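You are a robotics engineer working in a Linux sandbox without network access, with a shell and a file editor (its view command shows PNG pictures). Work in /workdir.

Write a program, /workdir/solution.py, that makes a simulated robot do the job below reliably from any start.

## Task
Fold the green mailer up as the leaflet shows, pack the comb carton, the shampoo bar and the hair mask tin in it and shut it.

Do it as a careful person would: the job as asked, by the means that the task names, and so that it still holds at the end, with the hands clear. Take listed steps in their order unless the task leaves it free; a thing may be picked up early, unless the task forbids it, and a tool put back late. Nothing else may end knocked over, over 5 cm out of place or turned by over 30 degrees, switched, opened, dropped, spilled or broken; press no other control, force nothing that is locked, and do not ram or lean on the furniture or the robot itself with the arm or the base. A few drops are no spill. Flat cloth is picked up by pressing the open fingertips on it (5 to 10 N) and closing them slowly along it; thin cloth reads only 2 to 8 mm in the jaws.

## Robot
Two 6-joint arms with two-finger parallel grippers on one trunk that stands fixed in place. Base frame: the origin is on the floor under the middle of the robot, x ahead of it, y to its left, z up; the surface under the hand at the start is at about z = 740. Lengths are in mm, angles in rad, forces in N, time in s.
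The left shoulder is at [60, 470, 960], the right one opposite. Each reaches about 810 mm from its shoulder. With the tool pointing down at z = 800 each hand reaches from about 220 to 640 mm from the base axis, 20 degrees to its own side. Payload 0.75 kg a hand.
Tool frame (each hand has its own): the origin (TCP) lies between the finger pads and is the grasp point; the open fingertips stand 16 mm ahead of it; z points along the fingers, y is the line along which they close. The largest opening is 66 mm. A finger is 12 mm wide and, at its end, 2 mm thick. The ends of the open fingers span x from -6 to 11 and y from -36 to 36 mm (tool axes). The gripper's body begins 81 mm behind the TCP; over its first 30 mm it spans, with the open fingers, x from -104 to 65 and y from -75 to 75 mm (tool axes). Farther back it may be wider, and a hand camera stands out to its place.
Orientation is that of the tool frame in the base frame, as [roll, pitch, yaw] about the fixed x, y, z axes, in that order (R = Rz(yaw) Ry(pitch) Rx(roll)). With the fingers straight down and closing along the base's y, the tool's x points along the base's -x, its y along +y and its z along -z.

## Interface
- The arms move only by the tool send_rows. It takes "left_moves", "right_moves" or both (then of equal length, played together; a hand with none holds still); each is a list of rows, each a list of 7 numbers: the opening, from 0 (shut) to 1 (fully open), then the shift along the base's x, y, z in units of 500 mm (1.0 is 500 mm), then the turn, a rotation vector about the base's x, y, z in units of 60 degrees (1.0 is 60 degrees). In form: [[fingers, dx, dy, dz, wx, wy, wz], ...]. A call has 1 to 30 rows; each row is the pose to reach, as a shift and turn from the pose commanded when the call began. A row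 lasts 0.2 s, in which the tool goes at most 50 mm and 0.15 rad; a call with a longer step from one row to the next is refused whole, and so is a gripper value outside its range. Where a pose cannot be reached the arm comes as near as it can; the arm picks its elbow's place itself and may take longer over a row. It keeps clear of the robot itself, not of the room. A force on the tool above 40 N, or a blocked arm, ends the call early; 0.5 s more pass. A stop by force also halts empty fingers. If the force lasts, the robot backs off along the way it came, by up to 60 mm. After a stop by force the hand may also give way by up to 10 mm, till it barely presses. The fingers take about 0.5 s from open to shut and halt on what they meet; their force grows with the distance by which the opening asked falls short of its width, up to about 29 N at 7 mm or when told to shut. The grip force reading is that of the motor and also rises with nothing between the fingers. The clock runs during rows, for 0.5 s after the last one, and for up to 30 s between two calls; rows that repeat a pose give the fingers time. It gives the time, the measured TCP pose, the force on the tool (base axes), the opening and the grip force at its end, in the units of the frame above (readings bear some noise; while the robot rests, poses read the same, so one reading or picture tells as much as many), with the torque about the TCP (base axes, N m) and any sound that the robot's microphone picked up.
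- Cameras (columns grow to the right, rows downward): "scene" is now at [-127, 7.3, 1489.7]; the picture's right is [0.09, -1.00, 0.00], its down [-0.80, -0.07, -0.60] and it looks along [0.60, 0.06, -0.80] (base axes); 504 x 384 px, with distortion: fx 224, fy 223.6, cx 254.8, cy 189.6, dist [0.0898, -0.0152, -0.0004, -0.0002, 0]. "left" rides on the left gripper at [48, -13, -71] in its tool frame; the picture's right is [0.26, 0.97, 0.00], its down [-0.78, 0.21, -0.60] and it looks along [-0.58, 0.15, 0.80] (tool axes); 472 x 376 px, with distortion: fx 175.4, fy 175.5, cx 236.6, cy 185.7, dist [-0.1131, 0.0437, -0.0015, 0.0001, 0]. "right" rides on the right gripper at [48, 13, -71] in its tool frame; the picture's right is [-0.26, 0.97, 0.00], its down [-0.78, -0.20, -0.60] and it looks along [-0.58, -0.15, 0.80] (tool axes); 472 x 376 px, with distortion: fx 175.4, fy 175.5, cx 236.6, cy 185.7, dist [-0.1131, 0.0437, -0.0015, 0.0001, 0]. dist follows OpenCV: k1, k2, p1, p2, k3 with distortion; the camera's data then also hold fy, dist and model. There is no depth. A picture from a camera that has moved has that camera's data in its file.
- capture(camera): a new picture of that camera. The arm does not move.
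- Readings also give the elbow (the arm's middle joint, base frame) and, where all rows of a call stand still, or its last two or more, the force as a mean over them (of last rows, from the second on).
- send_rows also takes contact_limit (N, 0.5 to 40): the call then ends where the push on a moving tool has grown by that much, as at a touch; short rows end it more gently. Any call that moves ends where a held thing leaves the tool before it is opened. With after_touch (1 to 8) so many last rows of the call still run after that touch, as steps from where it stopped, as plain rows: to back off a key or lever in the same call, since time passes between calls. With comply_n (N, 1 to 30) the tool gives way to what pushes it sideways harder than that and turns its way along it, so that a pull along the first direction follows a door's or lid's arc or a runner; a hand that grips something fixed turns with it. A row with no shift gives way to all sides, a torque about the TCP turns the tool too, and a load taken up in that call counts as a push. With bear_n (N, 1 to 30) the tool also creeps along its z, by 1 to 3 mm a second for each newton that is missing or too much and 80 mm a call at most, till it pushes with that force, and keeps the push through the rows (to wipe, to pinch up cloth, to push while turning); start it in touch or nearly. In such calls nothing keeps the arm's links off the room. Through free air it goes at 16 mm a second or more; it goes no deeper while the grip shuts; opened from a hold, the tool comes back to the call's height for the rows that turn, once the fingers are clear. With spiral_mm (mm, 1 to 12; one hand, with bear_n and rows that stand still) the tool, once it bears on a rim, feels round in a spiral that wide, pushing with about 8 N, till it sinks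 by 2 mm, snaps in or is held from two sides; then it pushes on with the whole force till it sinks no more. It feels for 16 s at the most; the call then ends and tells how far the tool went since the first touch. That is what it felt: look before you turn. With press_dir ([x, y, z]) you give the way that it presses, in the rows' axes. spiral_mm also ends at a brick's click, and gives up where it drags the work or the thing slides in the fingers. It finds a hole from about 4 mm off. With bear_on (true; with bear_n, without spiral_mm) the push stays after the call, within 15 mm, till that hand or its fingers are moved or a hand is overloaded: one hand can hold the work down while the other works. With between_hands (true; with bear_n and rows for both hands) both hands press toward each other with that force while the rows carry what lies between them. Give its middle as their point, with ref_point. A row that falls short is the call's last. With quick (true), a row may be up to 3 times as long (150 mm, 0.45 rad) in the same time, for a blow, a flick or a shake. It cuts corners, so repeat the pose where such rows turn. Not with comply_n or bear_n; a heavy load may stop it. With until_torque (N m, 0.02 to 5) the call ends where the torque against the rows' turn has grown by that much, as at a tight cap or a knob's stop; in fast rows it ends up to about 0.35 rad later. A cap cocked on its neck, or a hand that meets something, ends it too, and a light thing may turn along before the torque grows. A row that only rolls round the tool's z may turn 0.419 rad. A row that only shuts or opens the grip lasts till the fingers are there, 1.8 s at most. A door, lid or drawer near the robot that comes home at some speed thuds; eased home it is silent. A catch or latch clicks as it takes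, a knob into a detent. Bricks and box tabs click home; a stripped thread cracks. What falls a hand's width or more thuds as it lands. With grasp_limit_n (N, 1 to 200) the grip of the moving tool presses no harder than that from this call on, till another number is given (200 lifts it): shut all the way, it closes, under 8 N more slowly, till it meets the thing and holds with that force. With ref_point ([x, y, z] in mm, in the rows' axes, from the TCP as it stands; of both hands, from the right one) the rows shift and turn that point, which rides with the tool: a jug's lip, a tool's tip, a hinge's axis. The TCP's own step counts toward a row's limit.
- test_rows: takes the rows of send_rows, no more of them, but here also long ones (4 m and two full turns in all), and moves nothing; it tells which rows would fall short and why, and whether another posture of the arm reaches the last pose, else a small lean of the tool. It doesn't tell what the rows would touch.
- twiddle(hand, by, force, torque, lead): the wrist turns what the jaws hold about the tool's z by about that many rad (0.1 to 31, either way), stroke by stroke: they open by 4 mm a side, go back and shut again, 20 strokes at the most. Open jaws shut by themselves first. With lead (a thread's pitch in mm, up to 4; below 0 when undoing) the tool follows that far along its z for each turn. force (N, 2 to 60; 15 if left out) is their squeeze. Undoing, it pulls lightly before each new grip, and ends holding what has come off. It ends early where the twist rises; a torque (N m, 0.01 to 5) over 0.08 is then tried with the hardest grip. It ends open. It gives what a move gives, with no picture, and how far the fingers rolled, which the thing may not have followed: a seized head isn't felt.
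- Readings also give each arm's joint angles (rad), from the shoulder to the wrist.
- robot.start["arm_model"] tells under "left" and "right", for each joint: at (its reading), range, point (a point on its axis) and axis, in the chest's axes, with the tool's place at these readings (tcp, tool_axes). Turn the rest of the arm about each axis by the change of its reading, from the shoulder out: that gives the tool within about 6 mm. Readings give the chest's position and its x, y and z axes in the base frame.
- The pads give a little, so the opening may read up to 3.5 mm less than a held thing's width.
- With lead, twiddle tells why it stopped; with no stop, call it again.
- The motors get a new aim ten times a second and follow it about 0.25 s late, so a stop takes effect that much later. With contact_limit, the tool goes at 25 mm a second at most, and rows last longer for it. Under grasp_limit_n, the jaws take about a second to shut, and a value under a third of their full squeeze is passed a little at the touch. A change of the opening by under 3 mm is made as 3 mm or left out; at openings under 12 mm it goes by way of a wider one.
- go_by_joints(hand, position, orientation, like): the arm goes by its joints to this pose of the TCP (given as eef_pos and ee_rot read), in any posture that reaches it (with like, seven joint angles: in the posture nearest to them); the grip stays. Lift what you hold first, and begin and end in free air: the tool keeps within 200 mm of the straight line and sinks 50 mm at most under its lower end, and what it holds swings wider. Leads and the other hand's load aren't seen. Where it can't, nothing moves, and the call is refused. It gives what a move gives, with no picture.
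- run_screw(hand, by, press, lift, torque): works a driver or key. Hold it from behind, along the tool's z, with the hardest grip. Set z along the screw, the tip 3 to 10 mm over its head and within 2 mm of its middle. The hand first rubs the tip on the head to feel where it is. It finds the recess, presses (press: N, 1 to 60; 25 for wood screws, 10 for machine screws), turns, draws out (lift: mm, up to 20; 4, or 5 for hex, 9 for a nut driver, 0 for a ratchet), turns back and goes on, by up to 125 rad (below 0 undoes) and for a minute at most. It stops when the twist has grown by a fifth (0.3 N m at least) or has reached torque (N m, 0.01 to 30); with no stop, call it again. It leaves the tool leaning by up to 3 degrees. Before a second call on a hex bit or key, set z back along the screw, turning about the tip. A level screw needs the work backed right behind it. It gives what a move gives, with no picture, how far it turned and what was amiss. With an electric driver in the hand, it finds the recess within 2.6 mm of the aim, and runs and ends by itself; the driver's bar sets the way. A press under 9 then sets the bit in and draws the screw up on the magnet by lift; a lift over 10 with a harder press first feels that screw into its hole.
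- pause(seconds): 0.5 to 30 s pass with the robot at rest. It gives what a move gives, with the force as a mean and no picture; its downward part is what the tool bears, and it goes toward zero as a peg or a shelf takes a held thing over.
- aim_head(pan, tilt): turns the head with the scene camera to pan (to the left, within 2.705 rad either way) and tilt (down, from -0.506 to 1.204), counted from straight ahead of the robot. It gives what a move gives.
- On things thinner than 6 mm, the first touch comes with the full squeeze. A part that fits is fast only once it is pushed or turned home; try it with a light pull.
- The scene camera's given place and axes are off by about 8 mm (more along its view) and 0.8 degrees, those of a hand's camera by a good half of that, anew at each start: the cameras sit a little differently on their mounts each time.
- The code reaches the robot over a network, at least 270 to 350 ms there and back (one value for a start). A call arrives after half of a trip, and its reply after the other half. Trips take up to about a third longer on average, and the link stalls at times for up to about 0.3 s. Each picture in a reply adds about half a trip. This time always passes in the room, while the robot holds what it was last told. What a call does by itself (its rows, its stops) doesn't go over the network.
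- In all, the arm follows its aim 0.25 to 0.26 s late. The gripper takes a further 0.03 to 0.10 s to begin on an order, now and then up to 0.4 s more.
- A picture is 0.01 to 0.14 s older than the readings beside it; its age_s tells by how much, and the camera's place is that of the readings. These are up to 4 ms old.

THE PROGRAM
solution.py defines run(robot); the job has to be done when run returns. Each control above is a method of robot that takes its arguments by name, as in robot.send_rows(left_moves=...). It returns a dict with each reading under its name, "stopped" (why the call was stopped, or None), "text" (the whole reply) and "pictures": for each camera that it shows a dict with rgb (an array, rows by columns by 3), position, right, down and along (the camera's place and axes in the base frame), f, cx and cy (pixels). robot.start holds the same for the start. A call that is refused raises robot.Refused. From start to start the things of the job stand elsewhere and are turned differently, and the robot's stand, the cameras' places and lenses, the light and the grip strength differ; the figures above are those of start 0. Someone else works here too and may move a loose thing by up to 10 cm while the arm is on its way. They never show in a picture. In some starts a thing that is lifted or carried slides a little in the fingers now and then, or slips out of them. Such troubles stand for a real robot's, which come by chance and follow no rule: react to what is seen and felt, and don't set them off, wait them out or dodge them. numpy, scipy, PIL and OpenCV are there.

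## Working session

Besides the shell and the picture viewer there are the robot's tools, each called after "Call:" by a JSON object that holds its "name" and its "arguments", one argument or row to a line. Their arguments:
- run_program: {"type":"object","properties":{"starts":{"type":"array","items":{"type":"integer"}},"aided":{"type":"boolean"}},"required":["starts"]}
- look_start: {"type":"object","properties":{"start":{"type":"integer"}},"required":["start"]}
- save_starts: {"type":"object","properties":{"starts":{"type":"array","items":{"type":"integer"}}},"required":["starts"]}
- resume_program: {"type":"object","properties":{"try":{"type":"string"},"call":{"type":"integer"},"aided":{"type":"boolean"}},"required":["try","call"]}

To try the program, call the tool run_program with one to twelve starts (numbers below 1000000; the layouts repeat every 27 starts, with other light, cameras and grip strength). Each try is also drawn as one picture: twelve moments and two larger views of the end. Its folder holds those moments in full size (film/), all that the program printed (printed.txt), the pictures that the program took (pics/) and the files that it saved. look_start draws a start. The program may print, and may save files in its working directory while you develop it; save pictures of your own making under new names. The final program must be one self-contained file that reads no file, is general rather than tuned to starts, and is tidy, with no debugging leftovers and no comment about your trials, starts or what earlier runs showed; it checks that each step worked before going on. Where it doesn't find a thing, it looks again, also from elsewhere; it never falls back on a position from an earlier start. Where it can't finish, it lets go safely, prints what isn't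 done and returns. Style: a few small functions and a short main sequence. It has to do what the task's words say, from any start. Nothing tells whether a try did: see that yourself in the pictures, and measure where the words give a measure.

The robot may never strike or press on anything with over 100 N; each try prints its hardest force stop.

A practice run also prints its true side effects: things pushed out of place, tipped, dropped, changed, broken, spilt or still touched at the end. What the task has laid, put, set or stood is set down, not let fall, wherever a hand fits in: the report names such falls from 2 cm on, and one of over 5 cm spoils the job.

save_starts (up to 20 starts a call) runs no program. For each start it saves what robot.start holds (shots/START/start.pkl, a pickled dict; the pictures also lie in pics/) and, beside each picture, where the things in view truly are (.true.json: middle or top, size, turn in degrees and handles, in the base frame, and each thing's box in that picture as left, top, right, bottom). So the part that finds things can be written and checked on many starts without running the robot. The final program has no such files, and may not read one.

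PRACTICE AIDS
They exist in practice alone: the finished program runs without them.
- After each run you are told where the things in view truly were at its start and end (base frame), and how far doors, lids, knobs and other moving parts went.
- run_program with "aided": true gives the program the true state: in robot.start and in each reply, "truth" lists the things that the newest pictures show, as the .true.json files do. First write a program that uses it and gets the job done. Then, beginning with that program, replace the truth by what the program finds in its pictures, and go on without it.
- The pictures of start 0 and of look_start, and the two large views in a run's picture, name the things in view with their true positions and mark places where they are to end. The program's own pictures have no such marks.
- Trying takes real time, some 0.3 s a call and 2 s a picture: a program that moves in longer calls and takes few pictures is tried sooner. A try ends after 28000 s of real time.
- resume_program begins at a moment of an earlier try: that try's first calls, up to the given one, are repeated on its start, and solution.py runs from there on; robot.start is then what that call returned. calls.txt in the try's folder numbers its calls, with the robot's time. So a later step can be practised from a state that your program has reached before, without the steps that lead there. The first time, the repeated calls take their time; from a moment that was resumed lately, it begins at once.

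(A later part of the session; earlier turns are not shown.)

```bash
cd /workdir && cat src/a_geom.py src/b_arm.py src/c_model.py src/e_job.py
```

```text
"""Folds the green mailer, packs the three goods in it and shuts it. Lengths are in mm, angles in degrees."""
import re
from contextlib import suppress

import cv2
import numpy as np
from scipy.ndimage import map_coordinates
from scipy.spatial.transform import Rotation

# ---------------------------------------------------------------- geometry

X, Y, Z = np.eye(3)
LEFT, RIGHT = HANDS = ("left", "right")
SIDE = {LEFT: 1, RIGHT: -1}
TABLE, FAR_EDGE = 740.0, 645.0
DOWN = np.diag([-1.0, 1.0, -1.0])


class Failed(Exception):
    """A step did not work and cannot be made good."""


class Stopped(Failed):
    """The robot ended a move early."""


def require(condition, trouble):
    if not condition:
        raise Failed(trouble)


def unit(v):
    v = np.asarray(v, float)
    return v / np.linalg.norm(v)


def turn(vector):
    return cv2.Rodrigues(np.asarray(vector, float))[0]


def rot(axis, degrees):
    return turn(unit(axis) * np.radians(degrees))


def turn_vector(R):
    return Rotation.from_matrix(R).as_rotvec()


def frame(z, x):
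    z = unit(z)
    x = unit(np.asarray(x, float) - np.dot(x, z) * z)
    return np.column_stack([x, np.cross(z, x), z])


def pose(p=(0, 0, 0), R=np.eye(3)):
    T = np.eye(4)
    T[:3, :3], T[:3, 3] = R, p
    return T


def small(v):
    """The pose of a shift (mm) and a turn vector (degrees)."""
    return pose(v[:3], turn(np.radians(v[3:])))


def flat(x, y, yaw):
    return pose([x, y, TABLE], rot(Z, yaw))


def inv(T):
    return pose(-T[:3, :3].T @ T[:3, 3], T[:3, :3].T)


def apply(T, points):
    return np.asarray(points, float) @ T[:3, :3].T + T[:3, 3]


def diff(A, B):
    """Shift (mm) and turn (degrees) from A to B, in their common axes."""
    return np.r_[B[:3, 3] - A[:3, 3], np.degrees(turn_vector(B[:3, :3] @ A[:3, :3].T))]


def local(A, B):
    return diff(np.eye(4), inv(A) @ B)


def slid(T, x, y, yaw):
    return T @ small([x, y, 0, 0, 0, yaw])


def raised(T, height):
    return pose([0, 0, height]) @ T


def apart(A, B):
    """How far two poses are apart, in mm; a degree counts as one."""
    return np.linalg.norm(diff(A, B))


def mix(a, b, u):
    return a + (b - a) * u


def between(A, B, u):
    d = diff(A, B) * u
    return pose(A[:3, 3] + d[:3], turn(np.radians(d[3:])) @ A[:3, :3])


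def sin(degrees):
    return np.sin(np.radians(degrees))


def cos(degrees):
    return np.cos(np.radians(degrees))


def descend(residuals, x, rounds):
    """Gauss-Newton; after the first rounds, residuals far over 3 count less."""
    for i in range(rounds):
        r = residuals(x)
        J = np.column_stack([(residuals(x + e) - r) / 1e-3 for e in np.eye(len(x)) * 1e-3])
        w = 1 / np.hypot(1, r / 3) if i > 1 else np.ones(len(r))
        x = x - np.linalg.solve(J.T @ (J * w[:, None]), J.T @ (w * r))
    return x


# -------------------------------------------------------------- kinematics

LIMITS = np.array([[-3.054, 3.054], [-1.815, 1.222], [0.035, 3.107],
                   [-3.054, 3.054], [-1.833, 2.199], [-3.054, 3.054]])
LINKS = np.array([[0, 0, 0], [59.6, 0, 300], [0, 0, 200], [0, 0, 100], [0, 0, 104.7], [0, 0, 95]])


def shoulder(hand):
    return np.array([60.0, 470.0 * SIDE[hand], 960.0])


def forward(hand, q):
    roll, p, R = -SIDE[hand] * Z, shoulder(hand), np.eye(3)
    for axis, angle, link in zip((roll, Y, Y, roll, Y, roll), q, LINKS):
        R = R @ turn(axis * angle)
        p = p + R @ link
    return pose(p, R)


def inverse(hand, T):
    """Joint angles for a tool pose; beyond its reach the arm is stretched out."""
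    w = T[:3, 3] - 199.7 * T[:3, 2] - shoulder(hand)
    a, b, bend = np.hypot(59.6, 300), 300.0, np.arctan2(59.6, 300)
    d = min(np.linalg.norm(w), a + b - 1e-6)
    pan = np.arctan2(w[1], w[0])
    lift = np.arctan2(np.hypot(*w[:2]), w[2]) - np.arccos((a * a + d * d - b * b) / (2 * a * d)) - bend
    elbow = np.pi - np.arccos((a * a + b * b - d * d) / (2 * a * b)) + bend
    M = (turn(Z * pan) @ turn(Y * (lift + elbow))).T @ T[:3, :3]
    s = -SIDE[hand]
    return np.array([s * pan, lift, elbow, s * np.arctan2(M[1, 2], M[0, 2]),
                     np.arccos(np.clip(M[2, 2], -1, 1)), s * np.arctan2(M[2, 1], -M[2, 0])])


def margin(q):
    """How far (rad) a posture is from the joints' ends, a straight elbow and a straight wrist."""
    return min((q - LIMITS[:, 0]).min(), (LIMITS[:, 1] - q).min(), q[2] - 0.3, q[4] - 0.1)


# ------------------------------------------------------------------ motion

CAMERA = {h: pose([48, -13 * s, -71], frame([-0.576, 0.153 * s, 0.803], [0.256 * s, 0.967, 0]))
          for h, s in SIDE.items()}
ERROR_SPREAD = np.array([1, 1, 1, 4, 2, 3] + [6] * 3 + [0.5] * 3 + [3] * 3 + [0.3] * 3, float)
OPEN = 66.0
STIFFNESS = np.degrees([4500, 4500, 4500, 2000, 2000, 2000])
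TIP = np.array([2.5, 0, 16])
WORK = pose([330, 0, TABLE])


def true_tool(hand, q, errors):
    """Where the tool truly is at read joint angles, given the joint and stand errors."""
    return WORK @ small(errors[6:12]) @ inv(WORK) @ forward(hand, q + np.radians(errors[:6]))


def true_camera(hand, q, errors):
    return true_tool(hand, q, errors) @ CAMERA[hand] @ small(errors[12:])


def sag_and_friction(q):
    """By how much (rad) each joint hangs behind its command, and how wide its dead band is."""
    elbow = 306 * np.sin(q[1] + 0.196)
    load = 0.0078 * elbow + 0.0123 * (elbow + 300 * np.sin(q[1] + q[2]))
    return (np.radians([0, 0.19 * load, 0.27, 0, 0, 0]),
            np.radians([0.15, 0.35 + 0.11 * load, 0.42, 0.15, 0.22, 0.22]))


class Arm:
    """One arm: its calibration, where it is meant to be, and what it was last told."""

    def __init__(self, name, reading):
        self.name = name
        self.errors = np.zeros(18)
        self.read(reading)
        self.aim = self.q.copy()
        self.sent = forward(name, self.q)
        self.trim = np.zeros(6)
        self.opening = OPEN
        self.push = np.zeros(3)

    def read(self, reading):
        axes = Rotation.from_euler("xyz", reading[self.name + "_ee_rot"]).as_matrix()
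        self.q = inverse(self.name, pose(reading[self.name + "_eef_pos"], axes))
        self.gap = reading[self.name + "_finger_gap"]
        self.grip = reading[self.name + "_finger_force"]

    def joints(self, T):
        """The joint readings at which the tool truly stands at T."""
        stand = WORK @ small(self.errors[6:12]) @ inv(WORK)
        return inverse(self.name, inv(stand) @ T) - np.radians(self.errors[:6])

    @property
    def goal(self):
        return true_tool(self.name, self.aim, self.errors)

    def give(self, q, push):
        """By how much the joints have to be led for the fingertips to push with a force."""
        if not push.any():
            return np.zeros(6)
        tips = np.array([apply(forward(self.name, q + e), TIP) for e in np.eye(7, 6) * 1e-4])
        return (tips[:6] - tips[6]) / 1e-4 @ push / STIFFNESS

    def commands(self, start, rows):
        """Poses to command for queued rows: each joint is led by its sag, its friction and the push."""
        at, lead, poses = start, np.zeros(6), []
        for q, _, push in rows:
            sag, friction = sag_and_friction(q)
            q = q + self.give(q, push)
            moving = abs(q - at) > 0.0012
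            lead, at = np.where(moving, np.sign(q - at), lead), np.where(moving, q, at)
            poses.append(forward(self.name, q - sag + self.trim + lead * friction))
        return poses


class Rig:
    """Both arms. Moves are queued as true tool poses and sent together."""

    def __init__(self, robot):
        self.robot = robot
        self.arms = {h: Arm(h, robot.start) for h in HANDS}
        self.queue, self.origin, self.reply = [], None, robot.start
        self.heard = ""
        self.gains = {camera: white_balance(picture) for camera, picture in robot.start["pictures"].items()}

    def __getitem__(self, hand):
        return self.arms[hand]

    def take(self, reply):
        self.reply = reply
        self.heard += "".join(line for line in reply["text"].splitlines() if line.startswith("heard"))
        for arm in self.arms.values():
            arm.read(reply)

    def place(self, hand, T):
        """Commands a pose outright; rows can only shift what was commanded before. False if it was stopped."""
        try:
            self.take(self.robot.go_by_joints(
                hand=hand, position=T[:3, 3].tolist(), like=self.reply[hand + "_joint angles"],
                orientation=Rotation.from_matrix(T[:3, :3]).as_euler("xyz").tolist()))
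        except self.robot.Refused:
            self[hand].sent = forward(hand, self[hand].q)
            return True
        self[hand].sent = T
        return not self.reply["stopped"]

    def command(self, poses):
        """Commands both hands anew, as is needed after any stop."""
        require(any(all(self.place(hand, poses[hand]) for hand in HANDS) for _ in range(4)), "an arm is blocked")

    def go(self, paths, speed=120, opening=None, push=None, rest=0):
        """Queues a move. A path is a pose, reached straight, or a function of 0..1 that gives poses."""
        if not self.queue:
            self.origin = {h: self[h].aim + self[h].give(self[h].aim, self[h].push) for h in HANDS}
        tracks, cost = {}, np.zeros(24)
        for hand, path in paths.items():
            if not callable(path):
                path = lambda u, A=self[hand].goal, B=path: between(A, B, u)
            poses = [self[hand].goal] + [path(u) for u in np.arange(1, 25) / 24]
            track = np.array([self[hand].aim] + [self[hand].joints(T) for T in poses[1:]])
            if min(map(margin, track[1:])) < 0.02 or abs(np.diff(track, axis=0)).max() > 1:
                raise Failed(f"the {hand} hand cannot reach {poses[-1][:3, 3].round()}")
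            steps = np.array([diff(A, B) for A, B in zip(poses, poses[1:])])
            cost = np.max([cost, np.linalg.norm(steps[:, :3], axis=1) / (0.2 * speed),
                           np.linalg.norm(steps[:, 3:], axis=1) / min(5.0, 0.08 * speed),
                           abs(np.diff(track, axis=0)).max(1) / 0.2], axis=0)
            tracks[hand] = track
        for hand, width in (opening or {}).items():
            self[hand].opening = width
        for hand, force in (push or {}).items():
            self[hand].push = np.array(force, float)
        time = np.r_[0, np.cumsum(cost + 1e-6)]
        for t in np.linspace(0, time[-1], int(time[-1]) + 2)[1:].tolist() + [time[-1]] * rest:
            for hand, track in tracks.items():
                self[hand].aim = np.array([np.interp(t, time, joint) for joint in track.T])
            self.queue.append({h: (self[h].aim, self[h].opening, self[h].push) for h in HANDS})

    def run(self, **options):
        """Sends what is queued."""
        queue, self.queue = self.queue, []
        if not queue:
            return
        poses = {h: self[h].commands(self.origin[h], [row[h] for row in queue]) for h in HANDS}
        rows = [{h: (row[h][1], poses[h][i]) for h in HANDS} for i, row in enumerate(queue)]
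        while rows:
            rows = self.divided(rows)
            rows = rows[self.send(rows[:30], options):]

    def divided(self, rows):
        """The rows, with more of them between those that lie too far apart."""
        result = [{h: (0, self[h].sent) for h in HANDS}]
        for row in rows:
            last = result[-1]
            steps = np.array([diff(last[h][1], row[h][1]) for h in HANDS]).reshape(2, 2, 3)
            parts = int((np.linalg.norm(steps, axis=2) / [48, 8]).max()) + 1
            result += [{h: (row[h][0], between(last[h][1], row[h][1], (k + 1) / parts)) for h in HANDS}
                       for k in range(parts)]
        return result[1:]

    def send(self, rows, options):
        """Sends rows and tells how many of them were done."""
        moves = {h + "_moves": [[row[h][0] / OPEN, *diff(self[h].sent, row[h][1]) / [500, 500, 500, 60, 60, 60]]
                                for row in rows] for h in HANDS}
        self.take(self.robot.send_rows(**moves, **options))
        stop, text = self.reply["stopped"] or "", self.reply["text"]
        if "left the tool" in stop:
            done = max(1, int(re.search(r"row (\d+)", stop)[1]) - 1)
            self.command({h: rows[done - 1][h][1] for h in HANDS})
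            return done
        for hand in HANDS:
            self[hand].sent = rows[-1][hand][1]
        short = [float(mm) for mm in re.findall(r"short by ([\d.]+) mm", text)]
        if stop or short:
            self.command({h: forward(h, self[h].q - sag_and_friction(self[h].q)[0]) for h in HANDS})
        if stop or max(short, default=0) > 18:
            for arm in (self[h] for h in HANDS if f"{h} hand" in text):
                arm.aim, arm.push = arm.q.copy(), np.zeros(3)
            raise Stopped(stop or "a pose was out of reach")
        return len(rows)

    def squeeze(self, hand, force):
        """Shuts one hand's jaws with no more than a force; that limit stays till another is given."""
        self.run()
        self[hand].opening = 0
        self.take(self.robot.send_rows(**{hand + "_moves": [[0] * 7] * 7}, grasp_limit_n=force))

    def forget(self):
        """Drops what is queued, and leads both hands on from where they are."""
        self.queue = []
        for arm in self.arms.values():
            arm.aim, arm.push = arm.q.copy(), np.zeros(3)
            arm.opening = 0 if arm.grip > 3 else np.clip(arm.gap, 0, OPEN)

    def settle(self, hand):
        """Lets a free hand come to rest, so that its next move is led from where it truly is."""
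        self.go({}, rest=1)
        self.run()
        self[hand].aim = self[hand].q.copy()

    def look(self, camera):
        self.run()
        picture = self.robot.capture(camera=camera)["pictures"][camera]
        return {**picture, "rgb": picture["rgb"] * self.gains[camera]}


# ------------------------------------------------------------ mailer model
# The mailer's own frame: origin under the middle of its floor, x to its right, y to its lid.

def mirrored(half):
    return half + [(-x, y) for x, y in half[::-1]]


def panel_table():
    """name: (parent, point of the crease, direction in which the panel lies from it, outline)."""
    table = {
        "floor": (None, (0, 0), (0, 1), mirrored([(93, -59), (93, 59)])),
        "front": ("floor", (0, -59), (0, -1), mirrored([(10, -130), (90, -130), (90, -59)])),
        "back": ("floor", (0, 59), (0, 1), mirrored([(90, 59), (90, 130)])),
        "lid": ("back", (0, 130), (0, 1), mirrored([(82, 130), (82, 245)])),
        "tuck": ("lid", (0, 245), (0, 1), mirrored([(76, 245), (76, 290), (73.6, 299), (67, 305.6), (58, 308)]))}
    ear = [(90, 62.5), (143, 62.5), (143, 111), (118, 126.5), (90, 128)]
    for side, s in (("right", 1), ("left", -1)):
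        for name, parent, outline in (
                ("front ear", "front", [(x, -y) for x, y in ear[::-1]]), ("back ear", "back", ear),
                ("outer", "floor", [(93, -60.5), (164, -60.5), (164, 60.5), (93, 60.5)]),
                ("top", side + " outer", [(164, -57), (171, -57), (171, 57), (164, 57)]),
                ("inner", side + " top", [(171, -55), (241, -55), (241, 55), (171, 55)]),
                ("wing", "lid", [(82, 133), (96, 136), (108, 142), (125, 157), (143, 180), (143, 215), (82, 237)])):
            table[f"{side} {name}"] = (parent, (s * outline[0][0], 0), (s, 0), [(s * x, y) for x, y in outline[::s]])
    return table


PANELS = panel_table()


def panel_poses(angles):
    """For each panel, the move from its place in the flat blank to its place at these crease angles."""
    poses = {None: np.eye(4)}
    for name, (parent, point, way, _) in PANELS.items():
        crease = pose([*point, 1.5])
        poses[name] = poses[parent] @ crease @ pose(R=rot([way[1], -way[0], 0], angles.get(name, 0))) @ inv(crease)
    return poses


# ------------------------------------------------------- the state of work

def axes(lean, toward, camera):
    """Tool axes: the fingers point down, by lean degrees towards one compass direction; the camera is on another."""
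    return rot(Z, toward) @ rot(Y, -lean) @ DOWN @ rot(Z, toward + 180 - camera)


def tip_at(point, R, tip=TIP):
    """The tool's pose with axes R and a fingertip at a point."""
    return pose(np.array(point, float) - R @ tip, R)


def finger(R, way, opening):
    """In the tool's frame, the tip of the finger that lies farther along a direction."""
    return TIP + np.sign(R[:, 1] @ way) * opening / 2 * Y


def through(points, u):
    """The point at 0..1 of a line through evenly timed points."""
    return np.array([np.interp(u, np.linspace(0, 1, len(points)), column) for column in np.transpose(points)])


class Job:
    """Where the mailer and the goods are, how far each crease is bent, and the moves that all steps share."""

    def __init__(self, rig):
        self.rig, self.angles, self.goods, self.bare = rig, {}, {}, []
        self.box, self.head_error = calibrate(rig)

    def panel(self, name, angles):
        """A panel's pose in the mailer's frame, with some creases at other angles than they have."""
        return panel_poses({**self.angles, **angles})[name]

    def shot(self, camera):
        """A new picture, and the true pose of its camera."""
        picture = self.rig.look(camera)
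        if camera == "scene":
            return picture, self.head_error @ camera_pose(picture)
        return picture, true_camera(camera, joints_of(camera, picture), self.rig[camera].errors)

    def locate(self, doubts={}, undone={}):
        """Corrects the mailer's pose and the doubtful angles; takes the undone angles if they fit clearly better."""
        views = [View(*self.shot(hand)) for hand in HANDS]

        def fit_from(guess):
            yield fit_mailer(views, guess, self.angles, doubts)
            if undone:
                *fit, share = fit_mailer(views, guess, {**self.angles, **undone}, {**doubts, **dict.fromkeys(undone, 10)})
                yield *fit, share - 0.08
        fits = list(fit_from(self.box))
        for camera in ("scene", *HANDS):
            if max(fit[2] for fit in fits) < 0.45:
                guess = search_mailer(*self.shot(camera), self.angles, self.box, 120, 32)
                fits += [] if guess is None else fit_from(guess)
        self.box, self.angles, share = max(fits, key=lambda fit: fit[2])
        require(share > 0.25, "the mailer is not to be seen in the shape that it should have")

    def travel(self, hand, T, opening):
        self.rig.go({hand: by_joints(self.rig[hand], T)}, speed=200, opening={hand: opening})
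        self.rig.settle(hand)

    def hover(self, hand, place, opening, doubts={}, undone={}):
        """Goes to a pose that place() gives from the mailer's, and follows the mailer if it has moved."""
        for _ in range(3):
            aim = place()
            self.travel(hand, aim, opening)
            self.locate(doubts, undone)
            if apart(aim, place()) < 8:
                return

    def park(self, hand):
        self.rig.go({hand: by_joints(self.rig[hand], parked(hand))}, speed=200)

    def watch(self, hand):
        """Puts a free hand where its camera sees the mailer's side."""
        s = -SIDE[hand]
        self.travel(hand, self.box @ tip_at([s * 190, -20, 130], axes(20, 90 + s * 50, 90 - s * 40)), 0)

    def press(self, hand, force, rest=1):
        self.rig.go({}, push={hand: [0, 0, -force]}, rest=rest)

    def back_off(self, hand, distance, opening=None):
        self.press(hand, 0, 0)
        if opening is not None:
            self.rig.go({}, opening={hand: opening}, rest=4)
        self.rig.go({hand: self.rig[hand].goal @ pose([0, 0, -distance])})

    def pinch(self, hand, what, thickness=CARD):
        """Shuts the jaws and makes sure that card of that thickness is between them."""
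        self.rig.go({}, opening={hand: 0}, rest=4)
        self.rig.run()
        require(-2.2 < self.rig[hand].gap - thickness < 3, f"the {what} is not in the jaws")

    def trace(self, hand, shape, keys, speed, steps=4):
        """Goes through the poses and openings that shape gives along a line of keys."""
        for u in np.linspace(0, 1, steps * (len(keys) - 1) + 1)[1:]:
            T, opening = shape(self, hand, *through(keys, u))
            self.rig.go({hand: T}, speed=speed, opening={hand: opening})

    def carry(self, hand, goal, limit=np.inf, lift=4):
        """Slides the held mailer over the table, with its rim short of a limit ahead."""
        grip, start = inv(self.box) @ self.rig[hand].goal, self.box

        def way(u):
            box = between(start, goal, u)
            return pose([min(0, limit - apply(box, RIM)[:, 0].max()), 0, lift * min(1, 8 * u, 8 - 8 * u)]) @ box @ grip
        self.rig.go({hand: way}, speed=70, push={hand: [0, 0, 0]})
        self.box = way(1) @ inv(grip)

    def tilt(self, hand, point, axis, degrees, grip):
        """Tips the held mailer about a line of its own frame."""
        self.rig.go({hand: self.box @ pose(point, rot(axis, degrees)) @ pose(-np.array(point, float)) @ grip}, speed=50)
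```

```bash
cd /workdir && cat src/c_see.py src/c_track.py src/c_wares.py src/d_cal.py
```

```text
# ------------------------------------------------------------------ vision

CARD, WALL = 3.0, 9.0
WOOD = np.array([0.25, 0.33, 4.8])
HALF_OUTLINE = [
    [(10, -130), (90, -130)], [(92, -128), (118, -126.5), (143, -111), (143, -62.5)],
    [(145, -60.5), (164, -60.5)], [(172, -55), (241, -55), (241, -46)], [(241, -17), (241, 17)],
    [(241, 46), (241, 55), (172, 55)], [(164, 60.5), (145, 60.5)],
    [(143, 62.5), (143, 111), (118, 126.5), (98, 128)],
    [(96, 136), (108, 142), (125, 157), (143, 180), (143, 215), (83, 237)],
    [(76, 247), (76, 290), (73.6, 299), (67, 305.6), (58, 308), (0, 308)]]


def outline_points(step=3.0):
    """Points on the flat blank's rim, and the rim's outward normals there."""
    points, normals = [], []
    for line in HALF_OUTLINE:
        for a, b in zip(np.array(line[:-1], float), np.array(line[1:], float)):
            n, d = max(int(np.linalg.norm(b - a) / step), 1), unit(b - a)
            for x, y in a + (np.arange(n)[:, None] + 0.5) / n * (b - a):
                points += [[x, y, CARD], [-x, y, CARD]]
                normals += [[d[1], -d[0], 0], [-d[1], -d[0], 0]]
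    return np.array(points), np.array(normals)


RIM, RIM_OUT = outline_points()


def camera_pose(picture):
    return pose(picture["position"], frame(picture["along"], picture["right"]))


def project(picture, camera, points):
    """Pixels of points, for a camera whose pose is given in the points' frame."""
    p = apply(inv(camera), points)
    depth = np.maximum(p[..., 2], 1e-3)
    x, y = np.clip(p[..., 0] / depth, -9, 9), np.clip(p[..., 1] / depth, -9, 9)
    k1, k2, p1, p2, _ = picture.get("dist", np.zeros(5))
    r = x * x + y * y
    k = 1 + k1 * np.minimum(r, 4) + k2 * np.minimum(r, 4) ** 2
    u = x * k + 2 * p1 * x * y + p2 * (r + 2 * x * x)
    v = y * k + p1 * (r + 2 * y * y) + 2 * p2 * x * y
    return np.stack([u * picture["f"] + picture["cx"], v * picture.get("fy", picture["f"]) + picture["cy"]], -1)


def sample(image, pixels, outside=0.0):
    return map_coordinates(image, [pixels[..., 1], pixels[..., 0]], order=1, cval=outside)


def colours(picture):
    """Redness, yellowness and lightness."""
    r, g, b = np.log(cv2.GaussianBlur(picture["rgb"].astype(np.float32), (0, 0), 0.7) + 8).transpose(2, 0, 1)
    return np.stack([r - g, g - b, g], -1)


def wood_colour(colour):
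    wood = colour[((colour > [0.07, 0.2, 4.3]) & (colour < [0.55, 0.6, 9])).all(-1)]
    return np.median(wood, axis=0) if len(wood) > 300 else WOOD


def white_balance(picture):
    """The gains that take a camera's colour cast off the table's wood."""
    red, yellow, _ = wood_colour(colours(picture)) - WOOD
    return np.exp(1.07 * np.array([-red, 0, yellow]))


def greenness(picture):
    """Above 0.1 on the mailer, under -0.06 on the wood, near 0 on the robot."""
    rgb = cv2.GaussianBlur(picture["rgb"].astype(np.float32), (0, 0), 0.6)
    return (rgb[..., 1] - rgb[..., 0]) / (rgb[..., 1] + rgb[..., 0] + 25)


def rim_score(picture, cameras, inset):
    """For each camera pose (mailer's frame), how much of the rim has green inside and wood outside."""
    signed = cv2.GaussianBlur(np.clip((greenness(picture) - 0.02) * 10, -1, 1), (0, 0), 1.5)
    pairs = RIM[::3] + np.array([-inset, inset])[:, None, None] * RIM_OUT[::3]
    values = sample(signed, np.array([project(picture, C, pairs) for C in cameras]))
    return (np.maximum(values[:, 0], 0) * np.maximum(-values[:, 1], 0)).sum(1)


def grid(*axes):
    return np.stack(np.meshgrid(*axes), -1).reshape(-1, len(axes))


def find_rim(picture, camera, green, reach):
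    """The rim points that show near their projections: (points, pixels, normals in the picture)."""
    pixels = project(picture, camera, RIM)
    along = project(picture, camera, RIM + np.cross(RIM_OUT, Z)) - pixels
    normals = along[:, ::-1] * [1, -1] / (np.linalg.norm(along, axis=1, keepdims=True) + 1e-9)
    normals *= np.sign(np.sum(normals * (project(picture, camera, RIM + RIM_OUT) - pixels), 1, keepdims=True))
    s = np.arange(-reach - 2, reach + 2.01, 0.5)
    g = sample(green, pixels[:, None] + s[:, None] * normals[:, None], np.nan)
    drop = np.nan_to_num(np.where((g[:, :-8] > 0.1) & (g[:, 8:] < -0.05), g[:, 3:-5] - g[:, 5:-3], 0))
    weight = drop * (abs(np.arange(drop.shape[1]) - drop.argmax(1)[:, None]) <= 2)
    found = drop.max(1) > 0.03
    shift = (weight * s[4:-4]).sum(1)[found] / weight.sum(1)[found]
    return RIM[found], pixels[found] + shift[:, None] * normals[found], normals[found]


def fit_blank(picture, camera, reaches=(10, 7, 5, 3, 3)):
    """The camera's pose in the flat blank's frame, a whitening matrix of its error, and the points that fit."""
    green = greenness(picture)
    for reach in reaches:
        points, pixels, normals = find_rim(picture, camera, green, reach)
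        off = lambda C: np.sum((project(picture, C, points) - pixels) * normals, 1)
        for _ in range(3):
            r = off(camera)
            J = np.column_stack([(off(camera @ small(e)) - r) / 0.01 for e in np.eye(6) * 0.01])
            w = 1 / (1 + (5 * r / reach) ** 2)
            H = J.T @ (J * w[:, None]) + np.eye(6) * 0.01
            camera = camera @ small(-np.linalg.solve(H, J.T @ (w * r)))
    spread = np.linalg.inv(H) * 1.2 + np.diag([0.5, 0.5, 0.5, 0.1, 0.1, 0.1]) ** 2
    return camera, np.linalg.cholesky(np.linalg.inv(spread)).T, int((abs(r) < 0.8).sum())


def blank_from_hand(picture, camera, doubt):
    """Fits the blank from a camera pose (blank's frame) whose axes may be off by doubt degrees."""
    for span, count, inset in ((doubt, int(doubt) + 2, 9), (1.5, 4, 6)):
        steps = np.linspace(-span, span, count)
        tried = [camera @ small(np.r_[0, 0, 0, t]) for t in grid(steps, steps, steps)]
        camera = tried[rim_score(picture, tried, inset).argmax()]
    return fit_blank(picture, camera)


# ------------------------------------------- the partly folded mailer's pose

def rays_of(picture, pixels):
    """Unit rays, in the camera's axes, through pixels."""
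    if not len(pixels):
        return np.zeros((0, 3))
    K = np.array([[picture["f"], 0, picture["cx"]], [0, picture.get("fy", picture["f"]), picture["cy"]], [0, 0, 1]])
    flat_rays = cv2.undistortPointsIter(np.array(pixels, float).reshape(-1, 1, 2), K, np.array(picture["dist"], float),
                                        None, None, (cv2.TERM_CRITERIA_COUNT, 20, 0))[:, 0]
    rays = np.c_[flat_rays, np.ones(len(flat_rays))]
    return rays / np.linalg.norm(rays, axis=1, keepdims=True)


def green_border(picture, most=500):
    """The pixels at which the mailer's green meets the table's wood, and the way out of the green there."""
    green = greenness(picture)
    mask = np.uint8(green > 0.03)
    rows, columns = np.nonzero(mask - cv2.erode(mask, cv2.getStructuringElement(cv2.MORPH_CROSS, (3, 3))))
    slope = np.stack(np.gradient(cv2.GaussianBlur(green, (0, 0), 1.3))[::-1], -1)[rows, columns]
    out = -slope / (np.linalg.norm(slope, axis=1, keepdims=True) + 1e-9)
    pixels = np.c_[columns, rows]
    line = lambda steps: pixels[:, None] + np.array(steps)[:, None] * out[:, None]
    g = sample(green, line([-2, 3, 5, 7]), np.nan)
    d = sample(picture["rgb"] @ np.array([-1.0, 1, 0]), line(np.arange(-2, 3.1, 0.5)))
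    inside = np.clip((d - d[:, -1:]) / np.maximum(d[:, :1] - d[:, -1:], 1), 0, 1).sum(1) * 0.5 - 2.25
    good = np.flatnonzero((g[:, 0] > 0.1) & (g[:, 1:].max(1) < -0.05))
    good = good[::len(good) // most + 1]
    return pixels[good] + inside[good, None] * out[good], out[good]


SLOTS = [[(x - 2.4, y - 13), (x + 2.4, y - 13), (x + 2.4, y + 13), (x - 2.4, y + 13)]
         for x in (-85.9, 85.9) for y in (-31.5, 31.5)]
CORNERS = np.array([[[*outline[min(i, len(outline) - 1)], 0, 1] for i in range(10)]
                    for outline in SLOTS + [panel[3] for panel in PANELS.values()]], float)


def beyond(poses, eye, rays):
    """By what angle each ray from eye passes outside each panel; below 0 it meets the panel."""
    poses = poses[[0] * len(SLOTS) + list(range(len(poses)))]
    facing = np.sign(np.einsum("pi,pi->p", eye - poses[:, :3, 3], poses[:, :3, 2]) - CARD / 2)
    corners = CORNERS + np.where(facing > 0, CARD, 0)[:, None, None] * np.array([0, 0, 1, 0])
    corners = np.einsum("pij,pkj->pki", poses[:, :3], corners) - eye
    normals = np.cross(corners, np.roll(corners, -1, 1)) * facing[:, None, None]
    size = np.linalg.norm(normals, axis=2, keepdims=True)
    slots, panels = np.split((normals / (size + 1e-9) @ rays.T - (size < 1e-6)).max(1), [len(SLOTS)])
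    panels[0] = np.maximum(panels[0], -slots.min(0))
    return panels


class View:
    """A picture with the true pose of its camera."""

    def __init__(self, picture, camera):
        self.picture, self.camera = picture, camera
        border, out = green_border(picture)
        self.rays = rays_of(picture, border)
        self.out = rays_of(picture, border + out) - self.rays
        self.pixel = np.linalg.norm(self.out, axis=1)

    def misses(self, poses, shift=np.zeros(6), step=0.0):
        """By how many pixels the border, moved out by step, lies outside the panels."""
        camera = self.camera @ small(shift)
        rays = self.rays + np.reshape(step, (-1, 1)) * self.out
        return beyond(poses, camera[:3, 3], rays @ camera[:3, :3].T).min(0) / self.pixel


def placed(box, angles):
    poses = panel_poses(angles)
    return box @ np.array([poses[name] for name in PANELS])


def fit_mailer(views, box, angles, doubts):
    """The pose and the crease angles that fit the views, and the share of the border that fits."""
    names = list(doubts)
    scale = np.array([10, 10, 4] + [doubts[name] for name in names])
    n, wobble = len(scale), np.array([0.7] * 3 + [0.2] * 3)

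    def state(x):
        dx, dy, yaw, *folds = x[:n] * scale
        return (slid(box, dx, dy, yaw),
                {**angles, **{name: angles.get(name, 0) + fold for name, fold in zip(names, folds)}})

    x = np.zeros(n + 6 * len(views))
    for width in (16, 16, 12, 8, 8, 5, 3, 2, 1.5, 1.5):
        models = [placed(*state(x + e)) for e in np.eye(n + 1, len(x), -1) * 0.01]
        H, slope, fitting = np.eye(len(x)), x.copy(), []
        for i, view in enumerate(views):
            own = slice(n + 6 * i, n + 6 * i + 6)
            r = view.misses(models[0], x[own] * wobble)
            J = np.zeros((len(r), len(x)))
            J[:, :n] = np.transpose([view.misses(model, x[own] * wobble) - r for model in models[1:]]) / 0.01
            J[:, own] = np.transpose([view.misses(models[0], (x[own] + e) * wobble) - r for e in np.eye(6) * 0.1]) / 0.1
            open_beyond = view.misses(models[0], x[own] * wobble, 4 - np.minimum(r, 0)) > np.maximum(r, 0) + 1
            w = open_beyond / (1 + (r / width) ** 2) ** 2 / (2 + width) ** 2 * (abs(J).max(1, initial=0) < 150)
            H += J.T @ (J * w[:, None])
            slope += J.T @ (w * r)
            fitting += list(open_beyond & (abs(r) < 2))
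        x -= np.linalg.solve(H, slope)
    return *state(x), np.mean(fitting or 0)


def inner_points(angles):
    """Points spread over all panels, in the mailer's frame."""
    cells, poses = grid(np.arange(-234, 240, 18.0), np.arange(-127, 308, 18.0)), panel_poses(angles)
    inside = lambda outline: [cv2.pointPolygonTest(np.float32(outline), tuple(c), False) > 0 for c in cells]
    return np.vstack([apply(poses[name], np.c_[cells, 0 * cells[:, 0]][inside(panel[3])]) for name, panel in PANELS.items()])


def search_mailer(picture, camera, angles, guess, span, turning):
    """The pose within span (mm) and turning (degrees) of a guess at which the mailer covers most green; or None."""
    green, points = greenness(picture), inner_points(angles)
    signed = cv2.GaussianBlur(np.float32(green > 0.08) - np.float32(green < -0.06), (0, 0), 2)
    best = guess
    for step, reach, turns in ((20, span, turning), (6, 24, 10), (2, 6, 3)):
        shifts = np.arange(-reach, reach + 1, step)
        tried = [slid(best, *move) for move in grid(shifts, shifts, np.arange(-turns, turns + 0.1, step / 2.5))]
        scores = sample(signed, project(picture, camera, np.array([apply(T, points) for T in tried]))).mean(1)
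        best = tried[scores.argmax()]
    return best if scores.max() > 0.4 else None


# --------------------------------------------------------------- the goods
# A good's own frame: origin under its middle, x along its length.

COMB, SHAMPOO, TIN = "comb carton", "shampoo bar", "hair mask tin"
GOODS = {COMB: (110, 42, 16), SHAMPOO: (72, 48, 20), TIN: (56, 56, 18)}
# The least and most redness, yellowness and lightness, beside the table's wood.
COLOURS = {COMB: ([-0.2, 0.33, -1.5], [0.25, 9, 9]), SHAMPOO: ([0.17, -9, -2], [9, -0.17, 9]),
           TIN: ([-0.35, -0.5, -0.45], [-0.1, -0.13, 9]), "wood": ([-0.09, -0.14, -0.7], [0.15, 0.15, 0.4]),
           "glare": ([-0.35, -0.5, 0.3], [9, 9, 9])}


def colour_mask(picture, name):
    colour = colours(picture)
    colour -= wood_colour(colour)
    return np.float32(((colour > COLOURS[name][0]) & (colour < COLOURS[name][1])).all(-1))


def rim_of(name):
    """Points round a good's foot, and the outward normals there."""
    length, width, _ = GOODS[name]
    if name == TIN:
        normals = np.array([rot(Z, angle) @ X for angle in range(0, 360, 10)])
        return normals * (width / 2 - 1), normals
    sides = [(s * n * a / 2 + t * np.cross(Z, n) * b / 2, s * n) for n, a, b in ((X, length, width), (Y, width, length))
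             for s in (-1, 1) for t in np.linspace(-0.75, 0.75, 9)]
    return np.array(sides).transpose(1, 0, 2)


def find_good(name, picture, camera, middle=(430, -200), span=(300, 600), foot=TABLE):
    """The pose of a good that stands at the height foot, within span of middle; or None."""
    mask, (points, normals), height = colour_mask(picture, name), rim_of(name), GOODS[name][2]
    cells = grid(*(np.arange(m - s, m + s, 6.0) for m, s in zip(middle, span)), [foot + height])
    cells = cells[sample(cv2.blur(mask, (5, 5)), project(picture, camera, cells)) > 0.2]
    if not len(cells):
        return None
    if name != TIN:
        mask = np.maximum(mask, 0.85 * colour_mask(picture, "glare"))
    mask = cv2.GaussianBlur(mask, (0, 0), 1)

    def scores(tried, inset):
        axes = Rotation.from_rotvec(np.radians(tried[:, 2:]) * Z).as_matrix().transpose(0, 2, 1)
        rim, out = points @ axes + np.c_[tried[:, :2], 0 * tried[:, 2] + foot][:, None], normals @ axes
        rim[..., 2] += height * ((np.sum(out * (camera[:3, 3] - rim), -1) < 0) | (name == TIN))
        inside, outside = (sample(mask, project(picture, camera, rim + d * out), d > 0) for d in (-inset, inset))
        return np.mean(inside * (1 - outside), axis=1)

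    turning = name != TIN
    tried = np.array([[x, y, yaw] for x, y, _ in cells for yaw in range(0, 1 + 170 * turning, 15)])
    best = tried[scores(tried, 7).argmax()]
    for step, inset in ((2, 4), (0.7, 2), (0.3, 1.5)):
        tried = best + step * grid(range(-3, 4), range(-3, 4), np.arange(-3 * turning, 3 * turning + 1) * 1.5)
        best = tried[scores(tried, inset).argmax()]
    return pose([*best[:2], foot], rot(Z, best[2])) if scores(best[None], 6)[0] > 0.6 else None


# ------------------------------------------------------------- calibration

# Views of the blank: point looked at (mailer's frame), distance, lean outwards, lean aside, roll.
VIEWS = [(0, 40, 300, 5, 0, 0), (0, 0, 210, 25, 30, 30), (0, 60, 200, 25, 25, 100), (0, 100, 230, 25, -5, 150),
         (0, 40, 190, 30, -30, 70), (0, 20, 200, 10, -25, -30), (0, 60, 220, 10, 0, -110)]
HULL = np.array([[0, y, 16] for y in (-36, 36)] + [[-104, y, z] for y in (-25, 25) for z in (-81, -140)]
                + [[x, y, z] for x in (-35, 35) for y in (-75, 75) for z in (-81, -125)] + [[65, 0, -70]])


def leaning(hand, point, out, aside=0, roll=0):
    """Tool axes that lean away from the shoulder by out degrees, as seen from there towards point."""
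    x, y = (point - shoulder(hand))[:2]
    return turn(Z * np.arctan2(y, x)) @ rot(Y, -out) @ rot(X, aside) @ DOWN @ rot(Z, roll)


def parked(hand):
    point = np.array([340.0, 340.0 * SIDE[hand], 980.0])
    return pose(point, leaning(hand, point, 10))


def view_pose(arm, target, distance, out, aside, roll, floor=TABLE + 50):
    """A pose from which the hand's camera has target in the half of its picture that the fingers leave free."""
    for more in range(0, 60, 5):
        R = leaning(arm.name, target, out + more, aside, roll)
        camera = pose(R=R) @ CAMERA[arm.name]
        T = pose(target - apply(camera, distance * unit([0, -0.4, 1])), R)
        hull = apply(T, HULL)
        T[2, 3] += max(0, floor - hull[:, 2].min(), 880 - hull[hull[:, 0] < 215, 2].min(initial=880))
        if margin(arm.joints(T)) > 0.12 and hull[:, 0].max() < 630:
            return T
    return None


def by_joints(arm, T):
    """A path to T that is straight in the joints, but does not dip."""
    a, b, errors, height = arm.aim.copy(), arm.joints(T), arm.errors.copy(), arm.goal[2, 3]

    def way(u):
        tool = true_tool(arm.name, a + u * (b - a), errors)
        tool[2, 3] = max(tool[2, 3], mix(height, T[2, 3], u))
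        return tool
    return way


def joints_of(hand, picture):
    return inverse(hand, camera_pose(picture) @ inv(CAMERA[hand]))


class Survey:
    """Finds the arms' errors and the flat blank's pose from the hand cameras' views of the blank."""

    def __init__(self, rig, guess):
        self.rig, self.guess, self.shift, self.views = rig, guess, np.zeros(3), []
        for hand in HANDS:
            rig[hand].errors = np.zeros(18)

    @property
    def blank(self):
        return slid(self.guess, *self.shift)

    def add(self, hand, picture):
        q = joints_of(hand, picture)
        known = sum(view[0] == hand for view in self.views)
        expected = inv(self.blank) @ true_camera(hand, q, self.rig[hand].errors)
        camera, weights, count = blank_from_hand(picture, expected, (9, 7, 5, 3)[min(known, 3)])
        if count < 130:
            return False
        self.views.append((hand, q, camera, weights))
        self.solve()
        return True

    def solve(self):
        def residuals(x):
            errors, blank = dict(zip(HANDS, x[:36].reshape(2, 18) * ERROR_SPREAD)), slid(self.guess, *x[36:])
            return np.concatenate([x[:36], x[36:] / [12, 12, 1]]
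                                  + [W @ local(blank @ C, true_camera(h, q, errors[h])) for h, q, C, W in self.views])

        x = descend(residuals, np.concatenate([self.rig[h].errors / ERROR_SPREAD for h in HANDS] + [self.shift]), 4)
        for hand, errors in zip(HANDS, x[:36].reshape(2, 18)):
            self.rig[hand].errors = errors * ERROR_SPREAD
        self.shift = x[36:]

    def look_round(self, hand):
        """Tells whether enough of the views showed the blank."""
        arm, s, good = self.rig[hand], SIDE[hand], 0
        for x, y, distance, out, aside, roll in VIEWS:
            T = view_pose(arm, apply(self.blank, [x, y, 0]), distance, out, aside * s, roll * s)
            if T is not None:
                self.rig.go({hand: by_joints(arm, T)}, speed=200, rest=1)
                good += self.add(hand, self.rig.look(hand))
        self.rig.go({hand: by_joints(arm, parked(hand))}, speed=200)
        return good >= 4


def blank_in_scene(rig):
    """The flat blank's pose as the head's camera has it; the head turns if it has to."""
    for pan in (None, -0.5, 0.2):
        if pan is not None:
            rig.robot.aim_head(pan=pan, tilt=0.9)
        picture = rig.look("scene")
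        blank = search_mailer(picture, camera_pose(picture), {}, flat(340, -130, -90), 220, 64)
        if blank is not None:
            return blank
    raise Failed("the flat mailer was not found")


def calibrate(rig):
    """Calibrates the arms. Gives the blank's pose and the correction for the head's camera."""
    rig.command({hand: parked(hand) for hand in HANDS})
    rig.forget()
    rig.robot.aim_head(pan=-0.22, tilt=0.9)
    after = blank_in_scene(rig)
    for _ in range(3):
        survey = Survey(rig, after)
        seen = survey.look_round(RIGHT) and survey.look_round(LEFT)
        after = blank_in_scene(rig)
        if seen and apart(after, survey.guess) < 7:
            return survey.blank, survey.blank @ inv(after)
    raise Failed("the hands' cameras could not be calibrated on the flat mailer")
```

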